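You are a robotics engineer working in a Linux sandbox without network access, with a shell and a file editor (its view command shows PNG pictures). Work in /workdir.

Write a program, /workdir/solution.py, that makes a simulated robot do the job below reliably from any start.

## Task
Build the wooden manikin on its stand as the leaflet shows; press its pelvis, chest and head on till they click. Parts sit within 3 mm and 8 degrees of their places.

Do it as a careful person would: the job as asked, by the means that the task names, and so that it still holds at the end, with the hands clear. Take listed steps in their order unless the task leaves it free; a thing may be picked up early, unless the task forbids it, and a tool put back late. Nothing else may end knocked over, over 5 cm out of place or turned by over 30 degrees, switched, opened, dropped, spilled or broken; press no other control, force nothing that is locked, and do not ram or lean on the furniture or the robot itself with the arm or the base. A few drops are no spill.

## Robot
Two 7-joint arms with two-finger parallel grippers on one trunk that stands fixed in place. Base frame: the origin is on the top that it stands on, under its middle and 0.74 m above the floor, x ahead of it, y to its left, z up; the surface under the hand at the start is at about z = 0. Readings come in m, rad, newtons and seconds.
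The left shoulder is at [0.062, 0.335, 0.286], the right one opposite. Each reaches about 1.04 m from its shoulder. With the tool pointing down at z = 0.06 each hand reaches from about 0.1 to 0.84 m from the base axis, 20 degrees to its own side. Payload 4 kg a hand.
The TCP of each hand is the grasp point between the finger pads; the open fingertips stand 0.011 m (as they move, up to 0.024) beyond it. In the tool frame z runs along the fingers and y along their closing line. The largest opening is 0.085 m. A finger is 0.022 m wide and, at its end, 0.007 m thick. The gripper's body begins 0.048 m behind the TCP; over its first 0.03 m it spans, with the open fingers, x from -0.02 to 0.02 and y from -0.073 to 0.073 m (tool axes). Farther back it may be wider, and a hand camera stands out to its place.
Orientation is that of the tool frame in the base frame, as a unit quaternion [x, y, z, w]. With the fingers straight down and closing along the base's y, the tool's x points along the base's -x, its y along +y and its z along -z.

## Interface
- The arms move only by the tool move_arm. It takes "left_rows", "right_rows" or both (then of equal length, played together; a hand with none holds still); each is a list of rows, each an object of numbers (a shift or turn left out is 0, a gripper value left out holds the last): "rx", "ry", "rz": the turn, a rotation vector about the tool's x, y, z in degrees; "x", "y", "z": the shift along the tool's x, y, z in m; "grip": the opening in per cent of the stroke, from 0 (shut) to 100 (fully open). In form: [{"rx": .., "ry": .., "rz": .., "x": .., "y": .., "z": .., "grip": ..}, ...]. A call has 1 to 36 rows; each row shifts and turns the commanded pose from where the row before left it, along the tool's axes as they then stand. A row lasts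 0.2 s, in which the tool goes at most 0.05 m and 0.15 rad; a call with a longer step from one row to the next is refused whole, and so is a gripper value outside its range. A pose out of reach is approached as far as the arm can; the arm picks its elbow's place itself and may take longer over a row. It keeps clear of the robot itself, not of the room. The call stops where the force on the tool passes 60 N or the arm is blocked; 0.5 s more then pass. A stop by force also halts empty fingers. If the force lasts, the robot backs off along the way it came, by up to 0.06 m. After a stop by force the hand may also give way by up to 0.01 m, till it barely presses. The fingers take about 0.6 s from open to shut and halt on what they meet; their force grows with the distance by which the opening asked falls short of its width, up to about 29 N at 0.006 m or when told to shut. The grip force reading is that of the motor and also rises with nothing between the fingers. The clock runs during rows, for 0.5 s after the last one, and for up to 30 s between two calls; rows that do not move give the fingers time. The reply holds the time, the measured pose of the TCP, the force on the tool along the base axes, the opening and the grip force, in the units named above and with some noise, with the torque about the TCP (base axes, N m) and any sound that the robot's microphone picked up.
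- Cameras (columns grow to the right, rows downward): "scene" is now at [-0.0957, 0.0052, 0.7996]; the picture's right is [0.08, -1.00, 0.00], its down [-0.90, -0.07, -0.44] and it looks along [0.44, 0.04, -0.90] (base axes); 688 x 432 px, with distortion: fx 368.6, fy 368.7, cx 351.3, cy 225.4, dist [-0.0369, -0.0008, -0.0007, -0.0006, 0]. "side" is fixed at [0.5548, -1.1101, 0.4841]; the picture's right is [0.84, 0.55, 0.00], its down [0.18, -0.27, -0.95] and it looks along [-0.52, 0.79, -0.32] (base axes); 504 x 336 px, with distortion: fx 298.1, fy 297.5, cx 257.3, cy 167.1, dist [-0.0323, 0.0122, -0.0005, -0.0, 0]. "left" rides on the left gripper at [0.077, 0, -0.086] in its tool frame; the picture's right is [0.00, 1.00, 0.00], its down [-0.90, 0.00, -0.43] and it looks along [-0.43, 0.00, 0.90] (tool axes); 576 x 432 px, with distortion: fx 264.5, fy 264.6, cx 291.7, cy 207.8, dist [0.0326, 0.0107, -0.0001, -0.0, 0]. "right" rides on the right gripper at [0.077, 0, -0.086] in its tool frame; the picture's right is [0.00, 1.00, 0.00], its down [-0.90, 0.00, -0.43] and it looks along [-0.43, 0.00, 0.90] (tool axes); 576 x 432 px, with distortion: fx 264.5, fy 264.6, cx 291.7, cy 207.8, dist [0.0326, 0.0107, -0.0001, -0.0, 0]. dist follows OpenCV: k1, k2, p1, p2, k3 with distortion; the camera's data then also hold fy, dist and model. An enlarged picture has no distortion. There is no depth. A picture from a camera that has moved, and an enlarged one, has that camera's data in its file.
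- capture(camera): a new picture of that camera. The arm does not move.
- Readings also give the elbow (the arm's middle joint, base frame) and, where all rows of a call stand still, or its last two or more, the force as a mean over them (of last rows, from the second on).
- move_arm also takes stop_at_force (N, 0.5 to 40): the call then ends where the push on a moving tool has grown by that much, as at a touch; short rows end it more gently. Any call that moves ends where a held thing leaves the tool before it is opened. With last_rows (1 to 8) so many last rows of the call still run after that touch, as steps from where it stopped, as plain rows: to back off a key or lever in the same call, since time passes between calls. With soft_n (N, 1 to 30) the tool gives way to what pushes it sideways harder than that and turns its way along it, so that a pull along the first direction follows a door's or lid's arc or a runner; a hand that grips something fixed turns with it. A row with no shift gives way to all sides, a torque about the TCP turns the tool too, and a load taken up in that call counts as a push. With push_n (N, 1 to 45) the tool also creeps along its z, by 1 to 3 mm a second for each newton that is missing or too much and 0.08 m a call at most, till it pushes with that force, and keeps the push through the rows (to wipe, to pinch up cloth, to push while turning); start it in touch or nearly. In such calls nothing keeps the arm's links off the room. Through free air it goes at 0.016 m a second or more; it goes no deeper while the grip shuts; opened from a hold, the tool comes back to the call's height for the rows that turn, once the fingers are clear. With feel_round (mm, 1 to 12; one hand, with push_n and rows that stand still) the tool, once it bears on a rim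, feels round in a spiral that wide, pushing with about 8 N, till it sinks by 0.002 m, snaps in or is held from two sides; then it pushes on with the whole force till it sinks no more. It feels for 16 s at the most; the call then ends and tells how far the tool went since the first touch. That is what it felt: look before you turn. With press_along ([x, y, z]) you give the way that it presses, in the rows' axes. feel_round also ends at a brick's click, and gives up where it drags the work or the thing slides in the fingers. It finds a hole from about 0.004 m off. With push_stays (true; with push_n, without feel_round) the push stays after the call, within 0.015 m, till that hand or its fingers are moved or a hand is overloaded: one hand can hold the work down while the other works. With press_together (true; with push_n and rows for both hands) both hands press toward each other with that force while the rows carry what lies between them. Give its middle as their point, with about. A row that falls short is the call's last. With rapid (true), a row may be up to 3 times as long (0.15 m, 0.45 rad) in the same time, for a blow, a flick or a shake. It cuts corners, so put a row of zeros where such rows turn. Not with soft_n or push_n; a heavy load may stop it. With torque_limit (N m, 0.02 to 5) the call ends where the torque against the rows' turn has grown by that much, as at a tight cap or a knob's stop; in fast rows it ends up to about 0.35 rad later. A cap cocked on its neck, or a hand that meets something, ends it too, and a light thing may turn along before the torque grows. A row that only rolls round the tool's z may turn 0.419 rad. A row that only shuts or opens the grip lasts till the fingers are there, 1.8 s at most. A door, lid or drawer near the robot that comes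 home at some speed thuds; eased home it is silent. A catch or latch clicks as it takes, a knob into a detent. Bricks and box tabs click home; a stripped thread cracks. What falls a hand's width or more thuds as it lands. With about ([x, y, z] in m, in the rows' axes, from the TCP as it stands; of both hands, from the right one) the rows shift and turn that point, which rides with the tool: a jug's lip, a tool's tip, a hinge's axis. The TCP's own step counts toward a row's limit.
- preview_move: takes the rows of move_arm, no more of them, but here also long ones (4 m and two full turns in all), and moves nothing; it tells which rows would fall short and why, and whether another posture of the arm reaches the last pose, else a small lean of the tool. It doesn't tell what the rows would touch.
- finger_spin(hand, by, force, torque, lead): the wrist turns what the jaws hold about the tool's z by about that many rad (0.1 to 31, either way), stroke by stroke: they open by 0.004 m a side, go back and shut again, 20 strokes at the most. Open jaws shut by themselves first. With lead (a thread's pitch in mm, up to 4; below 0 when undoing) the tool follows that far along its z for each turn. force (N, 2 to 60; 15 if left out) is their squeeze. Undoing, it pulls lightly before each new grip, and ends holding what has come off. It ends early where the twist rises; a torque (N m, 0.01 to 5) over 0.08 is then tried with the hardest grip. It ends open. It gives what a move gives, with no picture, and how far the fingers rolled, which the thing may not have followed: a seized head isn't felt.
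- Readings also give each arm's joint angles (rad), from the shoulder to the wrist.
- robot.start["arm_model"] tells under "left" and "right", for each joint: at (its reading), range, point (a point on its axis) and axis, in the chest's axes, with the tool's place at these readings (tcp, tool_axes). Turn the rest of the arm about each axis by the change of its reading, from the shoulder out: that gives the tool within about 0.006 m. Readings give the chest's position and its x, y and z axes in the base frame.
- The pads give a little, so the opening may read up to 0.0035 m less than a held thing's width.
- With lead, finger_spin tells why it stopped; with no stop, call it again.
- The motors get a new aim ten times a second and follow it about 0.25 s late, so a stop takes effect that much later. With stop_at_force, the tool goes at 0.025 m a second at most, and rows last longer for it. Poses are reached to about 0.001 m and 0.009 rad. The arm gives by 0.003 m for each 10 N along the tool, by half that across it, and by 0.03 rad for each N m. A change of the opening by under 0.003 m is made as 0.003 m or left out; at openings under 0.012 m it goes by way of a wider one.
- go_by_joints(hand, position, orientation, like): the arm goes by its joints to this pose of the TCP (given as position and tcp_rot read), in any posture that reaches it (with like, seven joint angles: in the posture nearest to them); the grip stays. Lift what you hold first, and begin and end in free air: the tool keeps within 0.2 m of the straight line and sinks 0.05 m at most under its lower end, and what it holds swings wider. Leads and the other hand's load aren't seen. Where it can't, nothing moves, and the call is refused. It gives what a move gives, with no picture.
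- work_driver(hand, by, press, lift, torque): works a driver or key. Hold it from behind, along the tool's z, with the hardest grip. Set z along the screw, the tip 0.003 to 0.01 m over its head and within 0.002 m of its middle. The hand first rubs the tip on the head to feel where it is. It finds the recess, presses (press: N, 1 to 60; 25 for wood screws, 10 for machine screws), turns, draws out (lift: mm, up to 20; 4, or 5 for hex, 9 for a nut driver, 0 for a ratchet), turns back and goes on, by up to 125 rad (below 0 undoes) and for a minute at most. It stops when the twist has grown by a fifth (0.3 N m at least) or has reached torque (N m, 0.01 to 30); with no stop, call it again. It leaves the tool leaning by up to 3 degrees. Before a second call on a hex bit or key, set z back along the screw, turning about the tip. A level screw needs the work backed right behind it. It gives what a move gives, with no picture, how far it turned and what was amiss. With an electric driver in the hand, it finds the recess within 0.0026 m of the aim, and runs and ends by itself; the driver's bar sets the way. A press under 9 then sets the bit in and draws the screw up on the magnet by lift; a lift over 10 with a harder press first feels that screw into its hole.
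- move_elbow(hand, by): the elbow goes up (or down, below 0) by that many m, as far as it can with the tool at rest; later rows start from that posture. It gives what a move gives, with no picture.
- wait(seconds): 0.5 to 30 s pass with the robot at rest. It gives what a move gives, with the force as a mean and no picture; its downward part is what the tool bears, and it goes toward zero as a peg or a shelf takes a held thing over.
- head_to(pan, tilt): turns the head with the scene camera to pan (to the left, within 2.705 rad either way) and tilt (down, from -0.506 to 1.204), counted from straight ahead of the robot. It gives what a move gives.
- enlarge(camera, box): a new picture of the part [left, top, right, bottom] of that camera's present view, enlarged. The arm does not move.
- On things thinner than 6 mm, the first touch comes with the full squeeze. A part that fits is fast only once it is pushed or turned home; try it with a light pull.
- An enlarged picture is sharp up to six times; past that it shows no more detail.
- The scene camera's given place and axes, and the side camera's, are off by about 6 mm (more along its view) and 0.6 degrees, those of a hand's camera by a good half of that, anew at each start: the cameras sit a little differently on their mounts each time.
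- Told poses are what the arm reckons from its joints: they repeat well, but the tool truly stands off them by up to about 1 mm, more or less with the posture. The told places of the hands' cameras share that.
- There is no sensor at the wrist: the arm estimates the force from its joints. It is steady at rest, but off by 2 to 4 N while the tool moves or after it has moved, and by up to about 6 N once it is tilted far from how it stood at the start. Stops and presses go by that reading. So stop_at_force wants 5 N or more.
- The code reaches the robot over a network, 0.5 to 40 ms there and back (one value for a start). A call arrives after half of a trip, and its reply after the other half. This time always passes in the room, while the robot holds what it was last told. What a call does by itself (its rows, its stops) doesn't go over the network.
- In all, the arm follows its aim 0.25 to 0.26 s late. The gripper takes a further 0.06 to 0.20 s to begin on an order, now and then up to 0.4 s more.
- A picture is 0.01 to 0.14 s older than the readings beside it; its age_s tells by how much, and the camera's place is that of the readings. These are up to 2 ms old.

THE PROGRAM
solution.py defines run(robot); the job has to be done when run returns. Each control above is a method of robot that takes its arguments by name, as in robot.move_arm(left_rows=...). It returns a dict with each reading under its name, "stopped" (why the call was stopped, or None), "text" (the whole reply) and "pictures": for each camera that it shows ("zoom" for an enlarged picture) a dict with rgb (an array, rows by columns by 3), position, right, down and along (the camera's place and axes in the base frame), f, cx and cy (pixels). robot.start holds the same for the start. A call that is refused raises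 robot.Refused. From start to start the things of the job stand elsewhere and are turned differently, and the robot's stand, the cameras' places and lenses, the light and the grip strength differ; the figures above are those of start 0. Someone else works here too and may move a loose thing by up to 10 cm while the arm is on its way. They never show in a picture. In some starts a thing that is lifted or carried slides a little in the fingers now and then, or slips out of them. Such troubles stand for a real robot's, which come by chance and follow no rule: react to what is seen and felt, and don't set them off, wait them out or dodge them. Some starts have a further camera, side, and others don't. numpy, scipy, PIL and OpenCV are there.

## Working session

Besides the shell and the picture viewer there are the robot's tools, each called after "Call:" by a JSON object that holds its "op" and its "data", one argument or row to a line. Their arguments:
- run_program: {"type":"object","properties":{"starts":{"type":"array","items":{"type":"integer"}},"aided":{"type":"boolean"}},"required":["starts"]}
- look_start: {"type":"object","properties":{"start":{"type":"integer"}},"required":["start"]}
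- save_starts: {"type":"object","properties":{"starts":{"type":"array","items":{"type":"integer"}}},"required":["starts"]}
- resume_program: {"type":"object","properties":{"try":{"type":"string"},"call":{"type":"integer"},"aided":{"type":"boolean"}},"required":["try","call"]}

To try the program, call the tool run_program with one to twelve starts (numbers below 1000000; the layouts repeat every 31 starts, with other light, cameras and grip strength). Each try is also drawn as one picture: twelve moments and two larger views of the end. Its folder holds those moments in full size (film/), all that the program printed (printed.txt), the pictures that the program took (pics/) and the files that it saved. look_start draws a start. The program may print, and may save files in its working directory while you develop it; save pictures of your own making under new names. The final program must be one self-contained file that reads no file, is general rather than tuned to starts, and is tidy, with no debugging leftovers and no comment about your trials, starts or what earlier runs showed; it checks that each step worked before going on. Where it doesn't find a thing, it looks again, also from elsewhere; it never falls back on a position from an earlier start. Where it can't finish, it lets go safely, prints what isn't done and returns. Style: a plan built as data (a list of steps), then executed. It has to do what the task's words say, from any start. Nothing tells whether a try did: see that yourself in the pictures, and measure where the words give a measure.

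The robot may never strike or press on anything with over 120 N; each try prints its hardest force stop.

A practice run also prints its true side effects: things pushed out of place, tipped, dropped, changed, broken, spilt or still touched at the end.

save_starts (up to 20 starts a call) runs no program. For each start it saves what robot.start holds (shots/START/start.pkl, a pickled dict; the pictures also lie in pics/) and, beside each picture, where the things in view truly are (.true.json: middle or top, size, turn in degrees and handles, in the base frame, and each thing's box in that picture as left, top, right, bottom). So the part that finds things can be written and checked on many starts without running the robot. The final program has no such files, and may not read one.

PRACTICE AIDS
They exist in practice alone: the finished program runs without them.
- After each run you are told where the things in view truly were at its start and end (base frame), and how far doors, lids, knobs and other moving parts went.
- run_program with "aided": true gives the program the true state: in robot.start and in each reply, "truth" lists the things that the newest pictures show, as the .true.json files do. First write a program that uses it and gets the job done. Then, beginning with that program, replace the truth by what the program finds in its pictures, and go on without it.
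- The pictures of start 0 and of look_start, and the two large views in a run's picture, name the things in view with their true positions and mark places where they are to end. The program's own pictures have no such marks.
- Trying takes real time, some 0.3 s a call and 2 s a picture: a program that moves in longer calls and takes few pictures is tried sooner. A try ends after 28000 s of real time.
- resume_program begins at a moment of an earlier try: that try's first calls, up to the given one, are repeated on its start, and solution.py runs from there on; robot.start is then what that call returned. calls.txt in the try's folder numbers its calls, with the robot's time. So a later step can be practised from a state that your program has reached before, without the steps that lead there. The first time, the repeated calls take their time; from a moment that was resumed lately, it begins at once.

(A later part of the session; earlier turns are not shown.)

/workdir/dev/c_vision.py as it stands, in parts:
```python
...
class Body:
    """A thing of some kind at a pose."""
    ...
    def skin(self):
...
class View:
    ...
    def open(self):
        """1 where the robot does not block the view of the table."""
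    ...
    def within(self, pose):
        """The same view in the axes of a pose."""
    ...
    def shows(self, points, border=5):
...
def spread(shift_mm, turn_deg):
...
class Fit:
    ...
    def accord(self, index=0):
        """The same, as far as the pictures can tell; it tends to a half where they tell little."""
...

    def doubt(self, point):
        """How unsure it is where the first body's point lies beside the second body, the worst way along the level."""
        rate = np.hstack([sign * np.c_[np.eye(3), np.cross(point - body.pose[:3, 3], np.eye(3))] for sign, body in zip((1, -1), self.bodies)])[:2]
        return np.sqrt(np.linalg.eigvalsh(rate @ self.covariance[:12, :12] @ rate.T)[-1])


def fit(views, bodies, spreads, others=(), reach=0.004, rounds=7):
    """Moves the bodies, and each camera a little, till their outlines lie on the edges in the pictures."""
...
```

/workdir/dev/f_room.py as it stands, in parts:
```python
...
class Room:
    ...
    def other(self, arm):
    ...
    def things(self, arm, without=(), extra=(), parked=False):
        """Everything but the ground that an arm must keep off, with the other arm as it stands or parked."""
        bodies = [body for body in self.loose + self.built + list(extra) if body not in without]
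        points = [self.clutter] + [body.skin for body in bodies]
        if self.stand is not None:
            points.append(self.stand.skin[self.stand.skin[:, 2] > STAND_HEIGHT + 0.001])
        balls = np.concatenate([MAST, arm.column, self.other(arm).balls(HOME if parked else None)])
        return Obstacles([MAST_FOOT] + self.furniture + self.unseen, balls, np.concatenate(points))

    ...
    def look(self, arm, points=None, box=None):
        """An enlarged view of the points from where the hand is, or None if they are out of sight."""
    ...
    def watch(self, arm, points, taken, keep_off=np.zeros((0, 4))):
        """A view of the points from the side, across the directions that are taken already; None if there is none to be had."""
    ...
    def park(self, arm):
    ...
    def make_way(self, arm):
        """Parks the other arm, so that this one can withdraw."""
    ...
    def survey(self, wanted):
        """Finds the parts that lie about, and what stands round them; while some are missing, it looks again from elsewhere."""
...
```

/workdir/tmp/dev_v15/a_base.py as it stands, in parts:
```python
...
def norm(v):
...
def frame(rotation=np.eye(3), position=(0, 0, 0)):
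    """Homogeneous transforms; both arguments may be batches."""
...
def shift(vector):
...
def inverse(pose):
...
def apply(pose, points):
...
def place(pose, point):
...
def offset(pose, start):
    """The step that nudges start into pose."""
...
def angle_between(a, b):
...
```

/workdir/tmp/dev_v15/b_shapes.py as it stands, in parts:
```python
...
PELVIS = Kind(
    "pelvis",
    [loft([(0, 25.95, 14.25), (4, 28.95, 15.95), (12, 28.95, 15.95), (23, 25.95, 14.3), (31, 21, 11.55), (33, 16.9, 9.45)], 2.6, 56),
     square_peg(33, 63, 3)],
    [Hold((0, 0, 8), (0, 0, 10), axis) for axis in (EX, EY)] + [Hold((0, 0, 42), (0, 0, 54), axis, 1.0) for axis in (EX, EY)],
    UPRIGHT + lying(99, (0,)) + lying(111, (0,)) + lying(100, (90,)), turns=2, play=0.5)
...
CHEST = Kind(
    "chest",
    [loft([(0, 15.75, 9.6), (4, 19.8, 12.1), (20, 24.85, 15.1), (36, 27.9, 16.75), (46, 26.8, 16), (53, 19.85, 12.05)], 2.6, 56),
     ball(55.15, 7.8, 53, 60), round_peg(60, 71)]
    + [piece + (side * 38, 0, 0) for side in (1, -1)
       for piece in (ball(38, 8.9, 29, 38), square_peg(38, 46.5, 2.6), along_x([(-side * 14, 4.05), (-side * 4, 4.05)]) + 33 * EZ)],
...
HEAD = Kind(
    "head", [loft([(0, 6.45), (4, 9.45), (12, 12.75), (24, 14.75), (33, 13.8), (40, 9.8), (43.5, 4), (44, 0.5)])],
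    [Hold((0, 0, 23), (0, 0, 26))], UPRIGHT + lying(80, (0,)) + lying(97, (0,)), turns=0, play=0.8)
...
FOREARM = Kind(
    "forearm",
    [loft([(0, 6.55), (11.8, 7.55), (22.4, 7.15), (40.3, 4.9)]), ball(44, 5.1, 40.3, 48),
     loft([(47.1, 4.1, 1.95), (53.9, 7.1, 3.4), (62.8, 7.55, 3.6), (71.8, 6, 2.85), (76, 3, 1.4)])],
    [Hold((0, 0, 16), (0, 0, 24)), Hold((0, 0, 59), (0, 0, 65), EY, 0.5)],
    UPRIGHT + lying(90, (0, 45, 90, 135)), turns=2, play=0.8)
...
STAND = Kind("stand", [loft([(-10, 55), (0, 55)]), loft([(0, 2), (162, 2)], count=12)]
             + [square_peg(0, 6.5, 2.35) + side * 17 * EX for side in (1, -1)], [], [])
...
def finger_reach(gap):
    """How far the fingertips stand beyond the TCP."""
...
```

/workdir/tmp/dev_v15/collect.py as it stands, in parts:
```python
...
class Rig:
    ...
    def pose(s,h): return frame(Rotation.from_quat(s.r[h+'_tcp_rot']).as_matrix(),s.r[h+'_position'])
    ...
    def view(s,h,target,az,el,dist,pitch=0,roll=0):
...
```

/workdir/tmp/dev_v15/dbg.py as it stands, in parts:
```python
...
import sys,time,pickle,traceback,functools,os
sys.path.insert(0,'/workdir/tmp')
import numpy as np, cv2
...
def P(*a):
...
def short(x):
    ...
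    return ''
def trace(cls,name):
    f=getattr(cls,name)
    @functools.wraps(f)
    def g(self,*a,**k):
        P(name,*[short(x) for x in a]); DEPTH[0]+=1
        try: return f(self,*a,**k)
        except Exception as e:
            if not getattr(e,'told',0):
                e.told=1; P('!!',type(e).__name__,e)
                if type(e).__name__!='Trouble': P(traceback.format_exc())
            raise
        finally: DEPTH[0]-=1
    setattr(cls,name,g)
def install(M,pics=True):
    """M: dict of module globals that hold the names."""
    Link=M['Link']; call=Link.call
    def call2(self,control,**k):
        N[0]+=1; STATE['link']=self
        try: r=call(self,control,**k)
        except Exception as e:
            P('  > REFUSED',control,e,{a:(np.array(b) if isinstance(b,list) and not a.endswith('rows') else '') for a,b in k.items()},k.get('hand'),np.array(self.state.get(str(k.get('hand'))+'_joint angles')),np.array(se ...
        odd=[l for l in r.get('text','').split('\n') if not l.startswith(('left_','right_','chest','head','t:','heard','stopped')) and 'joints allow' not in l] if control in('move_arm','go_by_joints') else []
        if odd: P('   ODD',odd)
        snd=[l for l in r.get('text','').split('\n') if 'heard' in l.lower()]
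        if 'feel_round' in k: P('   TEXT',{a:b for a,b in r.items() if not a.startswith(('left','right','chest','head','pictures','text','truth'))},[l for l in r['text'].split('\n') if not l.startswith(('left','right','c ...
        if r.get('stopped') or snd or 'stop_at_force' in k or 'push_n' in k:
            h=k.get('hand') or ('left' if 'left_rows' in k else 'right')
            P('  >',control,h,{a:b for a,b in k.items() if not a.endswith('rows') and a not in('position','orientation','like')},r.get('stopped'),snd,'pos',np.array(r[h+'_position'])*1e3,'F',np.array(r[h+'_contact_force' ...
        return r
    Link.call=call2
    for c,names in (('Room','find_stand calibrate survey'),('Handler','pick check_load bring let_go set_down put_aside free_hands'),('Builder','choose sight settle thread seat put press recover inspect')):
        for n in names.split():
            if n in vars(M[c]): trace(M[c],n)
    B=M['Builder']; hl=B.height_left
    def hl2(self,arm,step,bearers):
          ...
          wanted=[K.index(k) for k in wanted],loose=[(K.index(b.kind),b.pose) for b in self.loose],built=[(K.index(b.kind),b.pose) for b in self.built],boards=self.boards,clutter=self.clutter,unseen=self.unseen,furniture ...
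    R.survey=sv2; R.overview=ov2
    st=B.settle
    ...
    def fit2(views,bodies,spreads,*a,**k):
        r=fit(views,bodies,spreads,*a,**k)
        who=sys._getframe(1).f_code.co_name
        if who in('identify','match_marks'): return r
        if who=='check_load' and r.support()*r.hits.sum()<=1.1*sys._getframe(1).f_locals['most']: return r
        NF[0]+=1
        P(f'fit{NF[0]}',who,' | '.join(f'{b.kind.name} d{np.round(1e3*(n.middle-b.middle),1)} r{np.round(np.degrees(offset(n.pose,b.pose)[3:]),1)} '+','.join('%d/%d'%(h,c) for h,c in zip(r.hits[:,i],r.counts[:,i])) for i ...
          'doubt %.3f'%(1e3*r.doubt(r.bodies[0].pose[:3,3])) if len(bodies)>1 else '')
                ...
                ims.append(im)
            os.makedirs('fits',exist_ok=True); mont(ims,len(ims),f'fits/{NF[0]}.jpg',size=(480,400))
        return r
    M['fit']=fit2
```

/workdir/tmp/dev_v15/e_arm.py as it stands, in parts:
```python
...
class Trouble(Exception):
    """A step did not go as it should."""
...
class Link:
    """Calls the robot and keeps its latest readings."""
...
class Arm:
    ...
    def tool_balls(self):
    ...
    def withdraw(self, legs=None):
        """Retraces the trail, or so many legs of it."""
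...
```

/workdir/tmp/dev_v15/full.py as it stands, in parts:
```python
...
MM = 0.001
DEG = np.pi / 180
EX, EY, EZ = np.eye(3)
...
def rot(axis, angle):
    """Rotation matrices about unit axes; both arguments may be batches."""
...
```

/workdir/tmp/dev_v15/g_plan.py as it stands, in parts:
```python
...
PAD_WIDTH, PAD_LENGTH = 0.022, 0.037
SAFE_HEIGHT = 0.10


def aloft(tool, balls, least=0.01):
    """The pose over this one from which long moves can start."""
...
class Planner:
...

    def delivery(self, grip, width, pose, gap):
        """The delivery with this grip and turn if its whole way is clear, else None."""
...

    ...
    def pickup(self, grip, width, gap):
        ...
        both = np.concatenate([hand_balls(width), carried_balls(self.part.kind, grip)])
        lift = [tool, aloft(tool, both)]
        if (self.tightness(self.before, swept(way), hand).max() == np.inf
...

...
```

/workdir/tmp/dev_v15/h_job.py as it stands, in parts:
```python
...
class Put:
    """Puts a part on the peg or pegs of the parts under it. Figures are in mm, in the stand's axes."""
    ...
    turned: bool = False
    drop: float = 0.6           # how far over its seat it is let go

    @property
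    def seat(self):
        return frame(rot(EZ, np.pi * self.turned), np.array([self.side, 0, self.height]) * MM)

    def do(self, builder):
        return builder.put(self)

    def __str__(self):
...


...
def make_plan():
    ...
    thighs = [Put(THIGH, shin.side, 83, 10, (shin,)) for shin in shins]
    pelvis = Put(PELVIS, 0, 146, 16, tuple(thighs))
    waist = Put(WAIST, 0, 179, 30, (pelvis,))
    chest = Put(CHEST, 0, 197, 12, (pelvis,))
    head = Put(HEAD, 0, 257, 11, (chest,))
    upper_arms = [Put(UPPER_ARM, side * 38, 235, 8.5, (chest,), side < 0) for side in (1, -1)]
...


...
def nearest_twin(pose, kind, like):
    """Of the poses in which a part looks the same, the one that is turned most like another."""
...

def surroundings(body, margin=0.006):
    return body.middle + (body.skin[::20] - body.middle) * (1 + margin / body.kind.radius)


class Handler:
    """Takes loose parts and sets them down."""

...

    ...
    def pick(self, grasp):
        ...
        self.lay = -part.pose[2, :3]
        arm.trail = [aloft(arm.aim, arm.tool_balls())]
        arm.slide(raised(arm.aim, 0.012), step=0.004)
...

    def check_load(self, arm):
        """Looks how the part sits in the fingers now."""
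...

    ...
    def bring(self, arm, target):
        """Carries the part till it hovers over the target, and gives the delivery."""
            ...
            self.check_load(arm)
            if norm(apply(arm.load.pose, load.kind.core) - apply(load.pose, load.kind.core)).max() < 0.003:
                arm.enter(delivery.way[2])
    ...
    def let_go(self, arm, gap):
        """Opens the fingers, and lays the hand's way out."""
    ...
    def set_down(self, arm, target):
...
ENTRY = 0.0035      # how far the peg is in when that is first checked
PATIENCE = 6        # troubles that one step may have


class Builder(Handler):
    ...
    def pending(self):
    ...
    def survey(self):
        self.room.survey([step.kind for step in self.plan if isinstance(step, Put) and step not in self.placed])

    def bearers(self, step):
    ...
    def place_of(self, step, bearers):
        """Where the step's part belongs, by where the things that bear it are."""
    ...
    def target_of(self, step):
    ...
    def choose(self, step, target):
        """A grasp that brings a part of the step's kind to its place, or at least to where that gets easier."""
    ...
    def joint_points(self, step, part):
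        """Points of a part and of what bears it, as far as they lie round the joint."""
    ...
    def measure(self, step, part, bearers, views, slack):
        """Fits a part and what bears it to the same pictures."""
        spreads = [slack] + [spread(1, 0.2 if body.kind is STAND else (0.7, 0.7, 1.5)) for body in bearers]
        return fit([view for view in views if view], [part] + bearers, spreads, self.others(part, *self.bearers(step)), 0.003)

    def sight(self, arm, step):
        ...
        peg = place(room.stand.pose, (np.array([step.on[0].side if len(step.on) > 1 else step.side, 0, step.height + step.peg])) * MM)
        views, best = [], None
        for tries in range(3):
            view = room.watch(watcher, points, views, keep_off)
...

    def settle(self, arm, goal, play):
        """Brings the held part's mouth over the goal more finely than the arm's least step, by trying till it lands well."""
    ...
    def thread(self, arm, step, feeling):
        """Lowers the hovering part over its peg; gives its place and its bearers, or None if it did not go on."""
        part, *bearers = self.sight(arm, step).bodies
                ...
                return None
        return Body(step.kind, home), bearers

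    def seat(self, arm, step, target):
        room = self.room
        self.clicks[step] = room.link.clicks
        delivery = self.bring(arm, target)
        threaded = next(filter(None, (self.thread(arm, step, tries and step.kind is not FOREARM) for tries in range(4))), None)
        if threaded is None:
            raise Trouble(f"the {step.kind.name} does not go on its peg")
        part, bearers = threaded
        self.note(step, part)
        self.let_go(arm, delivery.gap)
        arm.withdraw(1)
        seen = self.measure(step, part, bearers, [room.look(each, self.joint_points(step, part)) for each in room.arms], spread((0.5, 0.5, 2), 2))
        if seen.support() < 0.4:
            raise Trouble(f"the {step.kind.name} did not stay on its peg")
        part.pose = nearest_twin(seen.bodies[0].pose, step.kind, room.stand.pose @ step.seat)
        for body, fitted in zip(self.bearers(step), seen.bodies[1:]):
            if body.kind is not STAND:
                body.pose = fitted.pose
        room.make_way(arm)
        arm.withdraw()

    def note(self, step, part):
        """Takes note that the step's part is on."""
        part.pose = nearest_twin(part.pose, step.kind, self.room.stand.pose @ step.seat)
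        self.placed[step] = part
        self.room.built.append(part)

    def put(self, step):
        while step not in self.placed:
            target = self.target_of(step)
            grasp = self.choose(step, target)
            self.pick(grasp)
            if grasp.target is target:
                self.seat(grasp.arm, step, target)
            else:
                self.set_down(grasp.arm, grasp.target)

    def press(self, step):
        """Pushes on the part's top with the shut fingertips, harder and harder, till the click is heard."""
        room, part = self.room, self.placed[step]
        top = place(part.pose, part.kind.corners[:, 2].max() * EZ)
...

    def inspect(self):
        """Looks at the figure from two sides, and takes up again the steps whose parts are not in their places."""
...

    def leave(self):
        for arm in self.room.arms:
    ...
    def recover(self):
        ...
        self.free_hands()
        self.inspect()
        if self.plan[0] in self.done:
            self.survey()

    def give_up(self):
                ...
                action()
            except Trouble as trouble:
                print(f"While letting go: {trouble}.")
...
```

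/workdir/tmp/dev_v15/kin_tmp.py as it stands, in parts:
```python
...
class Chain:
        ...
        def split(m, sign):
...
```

```bash
cd /workdir; cat > tmp/ed.py <<'E'
def sub(path,a,b,n=1):
    s=open(path).read(); assert s.count(a)>=1,(path,a); assert n==0 or s.count(a)==n,(path,a,s.count(a)); open(path,'w').write(s.replace(a,b))
def between(path,a,b,new):
    s=open(path).read(); assert s.count(a)==1,(a,s.count(a)); i=s.index(a); j=s.index(b,i+1) if b else len(s); open(path,'w').write(s[:i]+new+s[j:])
E
python - <<'E'
import sys; sys.path.insert(0,'tmp')
from ed import *
H='dev/h_job.py'
between(H,'def surroundings(','class Handler','''def skew(pose, kind, like):
    """By what angle a part is turned from a pose, as far as that shows."""
    return norm(offset(nearest_twin(pose, kind, like), like)[3:]) if kind.turns else angle_between(pose[:3, 2], like[:3, 2])


def apart(a, b):
    """The farthest that a point of a part moves between two poses."""
    return norm(apply(a.pose, a.kind.core) - apply(b.pose, a.kind.core)).max()


def surroundings(body, margin=0.006):
    return body.middle + (body.skin[::20] - body.middle) * (1 + margin / body.kind.radius)


def likeliest(fits):
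    """Of fits that are made as they are needed, the first, unless another is clearly better."""
    best = None
    for result in fits:
        if best is None or result.merit() > best.merit() + 10 + 0.1 * best.hits[:, 0].sum():
            best = result
        if best.accord() > 0.85:
            break
    return best


SLIPS = [(turn * DEG, drop * MM) for turn in (0, 15, -15, 30, -30, 50, -50, 75, -75) for drop in (0, 4, 9)]


''')
sub('dev/c_vision.py','''    def doubt(self, point):''','''    def merit(self):
        return self.hits[:, 0].sum() - 1.5 * self.misses[:, 0].sum()

    def doubt(self, point):''')
between(H,'    def check_load(self','    def delivery(self','''    def fit_load(self, arm, views):
        """The held part, in the tool's axes, as the views show it; it may have turned and sunk between the pads."""
        views = [view.within(arm.pose) for view in views if view]
        others = [Body(body.kind, inverse(arm.pose) @ body.pose) for body in self.others()]
        pinch, sag = shift((0, 0, finger_reach(arm.gap) - 0.008)), -arm.pose[2, :3] * (1, 0, 1)
        guesses = (shift(drop * sag) @ pinch @ frame(rot(EY, turn)) @ inverse(pinch) @ arm.load.pose for turn, drop in SLIPS)
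        best = likeliest(fit(views, [Body(arm.load.kind, pose)], [spread((1.5, 1, 1.5), (3, 8, 3))], others, 0.003, 6) for pose in guesses)
        return best.bodies[0] if best.accord() > 0.65 else arm.load

    def check_load(self, arm):
        """Looks how the part sits in the fingers now; if it seems to have slid, the other hand's camera has a say."""
        if not arm.holding:
            raise Trouble(f"the {arm.load.kind.name} has left the fingers")
        room, points = self.room, surroundings(arm.carried, 0.012)
        views = [room.look(arm, points)]
        load = self.fit_load(arm, views)
        if apart(load, arm.load) > 0.003:
            views.append(room.watch(room.other(arm), points, views))
            room.park(room.other(arm))
            load = self.fit_load(arm, views)
        arm.load = load

''')
sub(H,'if norm(apply(arm.load.pose, load.kind.core) - apply(load.pose, load.kind.core)).max() < 0.003:','if apart(arm.load, load) < 0.003:')
sub(H,'arm.trail = [aloft(arm.aim, arm.tool_balls())]','arm.trail = [aloft(arm.aim, arm.tool_balls(), LEAST_LIFT)]')
sub('dev/g_plan.py','lift = [tool, aloft(tool, both)]','lift = [tool, aloft(tool, both, LEAST_LIFT)]')
sub('dev/g_plan.py','SAFE_HEIGHT = 0.10\n','SAFE_HEIGHT, LEAST_LIFT = 0.10, 0.03\n')
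sub('dev/f_room.py','''        points = [self.clutter] + [body.skin for body in bodies]
''','''        if self.other(arm).load is not None and not parked:
            bodies.append(self.other(arm).carried)
        points = [self.clutter] + [body.skin for body in bodies]
''')
between(H,'''        views, best = [], None
        for tries in range(3):''','    def settle(','''        views, slack = [], spread((1.5, 1.5, 2.5), 4)
        for _ in range(3):
            views += filter(None, [room.watch(watcher, points, views, keep_off)])
            both = views + [room.look(arm, points)]
            result = self.measure(step, part, self.bearers(step), both, slack)
            if result.accord() < 0.7:
                slid = Body(step.kind, arm.pose @ self.fit_load(arm, both).pose)
                result = self.measure(step, slid, self.bearers(step), both, slack)
            if min(result.accord(0), result.accord(1)) > 0.7 and result.doubt(peg) < 0.0001 + step.kind.play / 5:
                break
        if min(result.accord(0), result.accord(1)) < 0.45:
            raise Trouble(f"the {step.kind.name} or its peg is not where it should be")
        return result

''')
between(H,'    def seat(self','    def press(self','''    def seat(self, arm, step, target):
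        """Puts the held part on its peg and lets it go; gives views of it there."""
        room = self.room
        self.clicks[step] = room.link.clicks
        delivery = self.bring(arm, target)
        part = next(filter(None, (self.thread(arm, step, tries and step.kind is not FOREARM) for tries in range(4))), None)
        if part is None:
            raise Trouble(f"the {step.kind.name} does not go on its peg")
        self.note(step, part)
        self.let_go(arm, delivery.gap)
        arm.withdraw(1)
        views = [room.look(each, self.joint_points(step, part)) for each in room.arms]
        room.make_way(arm)
        arm.withdraw()
        return [view for view in views if view]

    def note(self, step, part):
        """Takes note that the step's part is on."""
        part.pose = nearest_twin(part.pose, step.kind, self.room.stand.pose @ step.seat)
        self.placed[step] = part
        self.room.built.append(part)

    def reopen(self, step):
        """Takes note that the step's part is not in its place."""
        self.room.built.remove(self.placed.pop(step))
        self.done -= {each for each in self.plan if getattr(each, "put", each) is step}

    def locate(self, step, part, views):
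        """Fits a part on the figure; a forearm may be turned on its peg."""
        turns = (0, 30, -30, 60, -60, 90) if step.kind is FOREARM else (0,)
        guesses = (Body(step.kind, part.pose @ frame(rot(EZ, turn * DEG))) for turn in turns)
        return likeliest(self.measure(step, guess, self.bearers(step), views, spread((0.7, 0.7, 2), (2, 2, 8 if turns[1:] else 2))) for guess in guesses)

    def check_seat(self, step, views):
        """Tells whether a part sits as it should, with more views where it seems not to. One that sits askew counts as loose again."""
        room, part = self.room, self.placed[step]
        for arm in [None] + room.arms:
            if arm is not None:
                room.park(room.other(arm))
                views = views + list(filter(None, [room.watch(arm, surroundings(part), views)]))
            result = self.locate(step, part, views)
            seen, *bearers = result.bodies
            home = self.place_of(step, bearers)
            off = norm((seen.pose[:3, 3] - home[:3, 3]) * (1, 1, 0.5 if step.snaps else 1))
            right = off < TOLERANCE and skew(seen.pose, step.kind, home) < TURN_TOLERANCE
            if right and result.accord() > 0.7:
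                break
        if result.accord() < 0.5:
            self.reopen(step)
            raise Trouble(f"the {step.kind.name} did not stay on its peg")
        part.pose = nearest_twin(seen.pose, step.kind, room.stand.pose @ step.seat)
        for body, fitted in zip(self.bearers(step), bearers):
            if body.kind is not STAND:
                body.pose = fitted.pose
        if not right:
            self.reopen(step)
            room.loose.append(part)
        return right

    def put(self, step):
        """Brings a part to its place, if need be by way of another spot."""
        views = []
        for _ in range(8):
            if step in self.placed and self.check_seat(step, views):
                return
            target = self.target_of(step)
            grasp = self.choose(step, target)
            self.pick(grasp)
            if grasp.target is target:
                views = self.seat(grasp.arm, step, target)
            else:
                self.set_down(grasp.arm, grasp.target)
        raise Trouble(f"the {step.kind.name} does not get to its place")

''')
sub(H,'''        """Lowers the hovering part over its peg; gives its place and its bearers, or None if it did not go on."""''','''        """Lowers the hovering part over its peg; gives it as it will sit there, or None if it did not go on."""''')
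sub(H,'        return Body(step.kind, home), bearers\n','        return Body(step.kind, home)\n')
sub(H,'''        spreads = [slack] + [spread(1, 0.2 if body.kind is STAND else (0.7, 0.7, 1.5)) for body in bearers]
        return fit([view for view in views if view], [part] + bearers, spreads, self.others(part, *self.bearers(step)), 0.003)''','''        spreads = [slack] + [spread(1, 0.2 if body.kind is STAND else (0.7, 0.7, 1.5)) for body in bearers]
        others = self.others(self.placed.get(step), *self.bearers(step))
        return fit([view for view in views if view], [part] + bearers, spreads, others, 0.003)''')
between(H,'    def inspect(self','    def leave(self','''    def review(self):
        """Looks at the figure, from more sides while a part is in doubt, and takes up again the steps whose parts are gone."""
        room, parts = self.room, dict(self.placed)
        for step in self.pending()[:1]:
            if step in self.clicks and step not in parts:
                parts[step] = Body(step.kind, self.target_of(step).pose)
        views, unsure, fits = [], list(parts), {}
        for arm in room.arms * 2:
            if unsure:
                room.park(room.other(arm))
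                views += filter(None, [room.watch(arm, np.concatenate([surroundings(parts[step]) for step in unsure]), views)])
                fits.update({step: self.locate(step, parts[step], views) for step in unsure})
                borne = {below for step in fits if fits[step].accord() > 0.72 for below in step.stack()}
                unsure = [step for step in unsure if step not in borne]
        gone = [step for step in unsure if any(below in unsure and fits[below].accord() < 0.4 for below in step.stack())]
        for step in parts:
            if step not in self.placed:
                if step not in unsure:
                    self.note(step, fits[step].bodies[0])
            elif step in gone:
                self.reopen(step)

    def inspect(self):
        """Makes sure that all parts are on, and that the forearms, which turn freely, have stayed as they were put."""
        count = len(self.placed)
        self.review()
        if len(self.placed) < count or not all(self.check_seat(step, []) for step in list(self.placed) if step.kind is FOREARM):
            raise Trouble("a part has left its place")

''')
sub(H,'''        self.inspect()
        if self.plan[0] in self.done:
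            self.survey()''','''        if self.plan[0] in self.done:
            self.review()
            self.survey()''')
sub(H,'''        self.room.survey([step.kind for step in self.plan if isinstance(step, Put) and step not in self.placed])''','''        self.room.survey([step.kind for step in self.plan if isinstance(step, Put) and step not in self.placed])''')
sub(H,'''    drop: float = 0.6           # how far over its seat it is let go
''','''    snaps: bool = False
    drop: float = 0.6           # how far over its seat it is let go
''')
sub(H,'''    def do(self, builder):
        return builder.put(self)
''','''    def stack(self):
        """This step and all whose parts bear its part."""
        return {self}.union(*(below.stack() for below in self.on))

    def do(self, builder):
        return builder.put(self)
''')
sub(H,'Put(PELVIS, 0, 146, 16, tuple(thighs))','Put(PELVIS, 0, 146, 16, tuple(thighs), snaps=True)')
sub(H,'Put(CHEST, 0, 197, 12, (pelvis,))','Put(CHEST, 0, 197, 12, (pelvis,), snaps=True)')
sub(H,'Put(HEAD, 0, 257, 11, (chest,))','Put(HEAD, 0, 257, 11, (chest,), snaps=True)')
sub(H,'''PATIENCE = 6        # troubles that one step may have
''','''TOLERANCE, TURN_TOLERANCE = 0.003, 8 * DEG
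PATIENCE = 6        # troubles that one step may have
MISHAPS = (Trouble, ArithmeticError, LookupError, ValueError, cv2.error)
''')
sub(H,'except Trouble as trouble:','except MISHAPS as trouble:',2)
E
python - <<'E'
import sys; sys.path.insert(0,'/workdir/tmp')
from ed import *
D='/workdir/dev/dbg.py'
sub(D,"'choose sight settle thread seat put press recover inspect'","'choose sight settle thread seat put press recover inspect review check_seat reopen note'")
sub(D,"','.join('%d/%d'%(h,c) for h,c in zip(r.hits[:,i],r.counts[:,i]))","','.join('%d-%d/%d'%(h,m,c) for h,m,c in zip(r.hits[:,i],r.misses[:,i],r.counts[:,i]))+' a%.2f'%r.accord(i)")
between(D,"        if who=='check_load'","        NF[0]+=1","""        if not QUIET[0]: show(r,bodies,who)
        return r
    lk=M['likeliest']; QUIET=[0]
    def lk2(fits):
        got=[]
        def each():
            for f in fits: got.append(f); yield f
        QUIET[0]=1
        try: r=lk(each())
        finally: QUIET[0]=0
        who=sys._getframe(1).f_code.co_name
        show(got[0],got[0].first,who)
        if r is not got[0]: show(r,got[0].first,who+' ALT%d/%d'%([g is r for g in got].index(True),len(got)))
        return r
    M['likeliest']=lk2
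    def show(r,bodies,who):
        views=r.views
""")
sub(D,"        who=sys._getframe(1).f_code.co_name\n        if who in('identify'","        r.first=list(bodies); who=sys._getframe(1).f_code.co_name\n        if who in('identify'")
sub(D,"""size=(480,400))
        return r
""","""size=(480,400))
""")
sub(D,"                if type(e).__name__!='Trouble': P(traceback.format_exc())\n","                if type(e).__name__ not in('Trouble','NoWay'): P(traceback.format_exc())\n                dump('t%d'%N[0])\n")
sub(D,"def trace(cls,name):","""def dump(name):
    M=STATE['M']; b=STATE.get('builder')
    if b is None: return
    class Pk(pickle.Pickler):
        def persistent_id(s,o):
            if isinstance(o,M['Kind']): return o.name
            if o is b.room.link.robot: return 'robot'
            if isinstance(o,np.ndarray) and o.ndim==3 and o.dtype==np.uint8: return 'img'
            if isinstance(o,M['Chore']): return 'chore'+o.words
    os.makedirs('states',exist_ok=True); Pk(open(f'states/{name}.pkl','wb')).dump(b)
def load(M,path,robot=None):
    kinds={k.name:k for k in M['KINDS']+(M['STAND'],)}; kinds.update({'chore'+s.words:s for s in M['make_plan']() if isinstance(s,M['Chore'])})
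    class Up(pickle.Unpickler):
        def persistent_load(s,p): return robot if p=='robot' else np.zeros((1,1,3),np.uint8) if p=='img' else kinds[p]
        def find_class(s,mod,name):
            if mod=='full':
                o=M[name.split('.')[0]]
                for n in name.split('.')[1:]: o=getattr(o,n)
                return o
            return super().find_class(mod,name)
    b=Up(open(path,'rb')).load()
    if robot is not None: b.room.link.state.update(robot.start)
    return b
def trace(cls,name):""")
sub(D,"        P(name,*[short(x) for x in a]); DEPTH[0]+=1\n","        if name in('put','press','inspect','recover'): STATE['builder']=self; dump('s%d'%N[0])\n        P(name,*[short(x) for x in a]); DEPTH[0]+=1\n")
sub(D,"    Link=M['Link']; call=Link.call\n","    STATE['M']=M; Link=M['Link']; call=Link.call\n")
sub(D,"    R.survey=sv2;","""    wt=R.watch
    def wt2(self,arm,*a):
        v=wt(self,arm,*a)
        if v is None: P('NOVIEW',arm.hand); dump('w%d'%N[0])
        return v
    R.watch=wt2
    R.survey=sv2;""")
E
python dev/build.py; sed -n '/def fit2/,$p' dev/dbg.py | head -40
```

```text
2106 lines
    def fit2(views,bodies,spreads,*a,**k):
        r=fit(views,bodies,spreads,*a,**k)
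        r.first=list(bodies); who=sys._getframe(1).f_code.co_name
        if who in('identify','match_marks'): return r
        if not QUIET[0]: show(r,bodies,who)
        return r
    lk=M['likeliest']; QUIET=[0]
    def lk2(fits):
        got=[]
        def each():
            for f in fits: got.append(f); yield f
        QUIET[0]=1
        try: r=lk(each())
        finally: QUIET[0]=0
        who=sys._getframe(1).f_code.co_name
        show(got[0],got[0].first,who)
        if r is not got[0]: show(r,got[0].first,who+' ALT%d/%d'%([g is r for g in got].index(True),len(got)))
        return r
    M['likeliest']=lk2
    def show(r,bodies,who):
        views=r.views
        NF[0]+=1
        P(f'fit{NF[0]}',who,' | '.join(f'{b.kind.name} d{np.round(1e3*(n.middle-b.middle),1)} r{np.round(np.degrees(offset(n.pose,b.pose)[3:]),1)} '+','.join('%d-%d/%d'%(h,m,c) for h,m,c in zip(r.hits[:,i],r.misses[:,i],r.counts[:,i]))+' a%.2f'%r.accord(i) for i,(b,n) in enumerate(zip(bodies,r.bodies))),
          'doubt %.3f'%(1e3*r.doubt(r.bodies[0].pose[:3,3])) if len(bodies)>1 else '')
        if pics and views:
            ims=[]
            for v in r.views:
                im=v.rgb[...,::-1].copy(); im=(255*(im/255.)**0.7).astype(np.uint8)
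                for b in r.bodies:
                    tr=M['mark_outline'] if b.kind is M['STAND'] else M['outline']
                    p,_=tr(v,b,np.zeros(im.shape[:2],np.uint8))
                    if len(p):
                        hid=M['hidden'](v.pose[:3,3],p,v.screens)
                        for q,h in zip(v.project(p),hid): cv2.circle(im,tuple((q.clip(-1e4,1e4)*16).astype(int).tolist()),16,(255,0,0) if h else (0,255,0),-1,cv2.LINE_AA,4)
                ims.append(im)
            os.makedirs('fits',exist_ok=True); mont(ims,len(ims),f'fits/{NF[0]}.jpg',size=(480,400))
    M['fit']=fit2Traceback (most recent call last):
  File "<stdin>", line 85, in <module>
  File "/workdir/tmp/ed.py", line 4, in between
    s=open(path).read(); assert s.count(a)==1,(a,s.count(a)); i=s.index(a); j=s.index(b,i+1) if b else len(s); open(path,'w').write(s[:i]+new+s[j:])
                                ^^^^^^^^^^^^^
AssertionError: ('    def seat(self', 2)
```

```bash
cd /workdir; python - <<'E'
import sys; sys.path.insert(0,'tmp')
from ed import *
H='dev/h_job.py'
between(H,'    def seat(self, arm','    def press(self','''    def seat(self, arm, step, target):
        """Puts the held part on its peg and lets it go; gives views of it there."""
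        room = self.room
        self.clicks[step] = room.link.clicks
        delivery = self.bring(arm, target)
        part = next(filter(None, (self.thread(arm, step, tries and step.kind is not FOREARM) for tries in range(4))), None)
        if part is None:
            raise Trouble(f"the {step.kind.name} does not go on its peg")
        self.note(step, part)
        self.let_go(arm, delivery.gap)
        arm.withdraw(1)
        views = [room.look(each, self.joint_points(step, part)) for each in room.arms]
        room.make_way(arm)
        arm.withdraw()
        return [view for view in views if view]

    def note(self, step, part):
        """Takes note that the step's part is on."""
        part.pose = nearest_twin(part.pose, step.kind, self.room.stand.pose @ step.seat)
        self.placed[step] = part
        self.room.built.append(part)

    def reopen(self, step):
        """Takes note that the step's part is not in its place."""
        self.room.built.remove(self.placed.pop(step))
        self.done -= {each for each in self.plan if getattr(each, "put", each) is step}

    def locate(self, step, part, views):
        """Fits a part on the figure; a forearm may be turned on its peg."""
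        turns = (0, 30, -30, 60, -60, 90) if step.kind is FOREARM else (0,)
        guesses = (Body(step.kind, part.pose @ frame(rot(EZ, turn * DEG))) for turn in turns)
        slack = spread((0.7, 0.7, 2), (2, 2, 8 if step.kind is FOREARM else 2))
        return likeliest(self.measure(step, guess, self.bearers(step), views, slack) for guess in guesses)

    def check_seat(self, step, views):
        """Tells whether a part sits as it should, with more views where it seems not to. One that sits askew counts as loose again."""
        room, part = self.room, self.placed[step]
        for arm in [None] + room.arms:
            if arm is not None:
                room.park(room.other(arm))
                views = views + list(filter(None, [room.watch(arm, surroundings(part), views)]))
            result = self.locate(step, part, views)
            seen, *bearers = result.bodies
            home = self.place_of(step, bearers)
            off = norm((seen.pose[:3, 3] - home[:3, 3]) * (1, 1, 0.5 if step.snaps else 1))
            right = off < TOLERANCE and skew(seen.pose, step.kind, home) < TURN_TOLERANCE
            if right and result.accord() > 0.7:
                break
        if result.accord() < 0.5:
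            self.reopen(step)
            raise Trouble(f"the {step.kind.name} did not stay on its peg")
        part.pose = nearest_twin(seen.pose, step.kind, room.stand.pose @ step.seat)
        for body, fitted in zip(self.bearers(step), bearers):
            if body.kind is not STAND:
                body.pose = fitted.pose
        if not right:
            self.reopen(step)
            room.loose.append(part)
        return right

    def put(self, step):
        """Brings a part to its place, if need be by way of another spot."""
        views = []
        for _ in range(8):
            if step in self.placed and self.check_seat(step, views):
                return
            target = self.target_of(step)
            grasp = self.choose(step, target)
            self.pick(grasp)
            if grasp.target is target:
                views = self.seat(grasp.arm, step, target)
            else:
                self.set_down(grasp.arm, grasp.target)
        raise Trouble(f"the {step.kind.name} does not get to its place")

''')
sub(H,'''        """Lowers the hovering part over its peg; gives its place and its bearers, or None if it did not go on."""''','''        """Lowers the hovering part over its peg; gives it as it will sit there, or None if it did not go on."""''')
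sub(H,'        return Body(step.kind, home), bearers\n','        return Body(step.kind, home)\n')
sub(H,'''        spreads = [slack] + [spread(1, 0.2 if body.kind is STAND else (0.7, 0.7, 1.5)) for body in bearers]
        return fit([view for view in views if view], [part] + bearers, spreads, self.others(part, *self.bearers(step)), 0.003)''','''        spreads = [slack] + [spread(1, 0.2 if body.kind is STAND else (0.7, 0.7, 1.5)) for body in bearers]
        others = self.others(self.placed.get(step), *self.bearers(step))
        return fit([view for view in views if view], [part] + bearers, spreads, others, 0.003)''')
between(H,'    def inspect(self','    def leave(self','''    def review(self):
        """Looks at the figure, from more sides while a part is in doubt, and takes up again the steps whose parts are gone."""
        room, parts = self.room, dict(self.placed)
        for step in self.pending()[:1]:
            if step in self.clicks and step not in parts:
                parts[step] = Body(step.kind, self.target_of(step).pose)
        views, unsure, fits = [], list(parts), {}
        for arm in room.arms * 2:
            if unsure:
                room.park(room.other(arm))
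                views += filter(None, [room.watch(arm, np.concatenate([surroundings(parts[step]) for step in unsure]), views)])
                fits.update({step: self.locate(step, parts[step], views) for step in unsure})
                borne = {below for step in fits if fits[step].accord() > 0.72 for below in step.stack()}
                unsure = [step for step in unsure if step not in borne]
        gone = [step for step in unsure if any(below in unsure and fits[below].accord() < 0.4 for below in step.stack())]
        for step in parts:
            if step not in self.placed:
                if step not in unsure:
                    self.note(step, fits[step].bodies[0])
            elif step in gone:
                self.reopen(step)

    def inspect(self):
        """Makes sure that all parts are on, and that the forearms, which turn freely, have stayed as they were put."""
        count = len(self.placed)
        self.review()
        if len(self.placed) < count or not all(self.check_seat(step, []) for step in list(self.placed) if step.kind is FOREARM):
            raise Trouble("a part has left its place")

''')
sub(H,'''        self.inspect()
        if self.plan[0] in self.done:
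            self.survey()''','''        if self.plan[0] in self.done:
            self.review()
            self.survey()''')
sub(H,'''    drop: float = 0.6           # how far over its seat it is let go
''','''    snaps: bool = False
    drop: float = 0.6           # how far over its seat it is let go
''')
sub(H,'''    def do(self, builder):
        return builder.put(self)
''','''    def stack(self):
        """This step and all whose parts bear its part."""
        return {self}.union(*(below.stack() for below in self.on))

    def do(self, builder):
        return builder.put(self)
''')
sub(H,'Put(PELVIS, 0, 146, 16, tuple(thighs))','Put(PELVIS, 0, 146, 16, tuple(thighs), snaps=True)')
sub(H,'Put(CHEST, 0, 197, 12, (pelvis,))','Put(CHEST, 0, 197, 12, (pelvis,), snaps=True)')
sub(H,'Put(HEAD, 0, 257, 11, (chest,))','Put(HEAD, 0, 257, 11, (chest,), snaps=True)')
sub(H,'''PATIENCE = 6        # troubles that one step may have
''','''TOLERANCE, TURN_TOLERANCE = 0.003, 8 * DEG
PATIENCE = 6        # troubles that one step may have
MISHAPS = (Trouble, ArithmeticError, LookupError, ValueError, cv2.error)
''')
sub(H,'except Trouble as trouble:','except MISHAPS as trouble:',2)
sub('dev/dbg.py',"    R.watch=wt2\n","    R.watch=wt2\n    rc=B.reopen\n")
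sub('dev/dbg.py',"    rc=B.reopen\n","")
E
python dev/build.py; python -c "
import sys; sys.path.insert(0,'dev'); import os; os.chdir('/tmp'); sys.path.insert(0,'/workdir'); import solution"
```

```text
2154 lines
```

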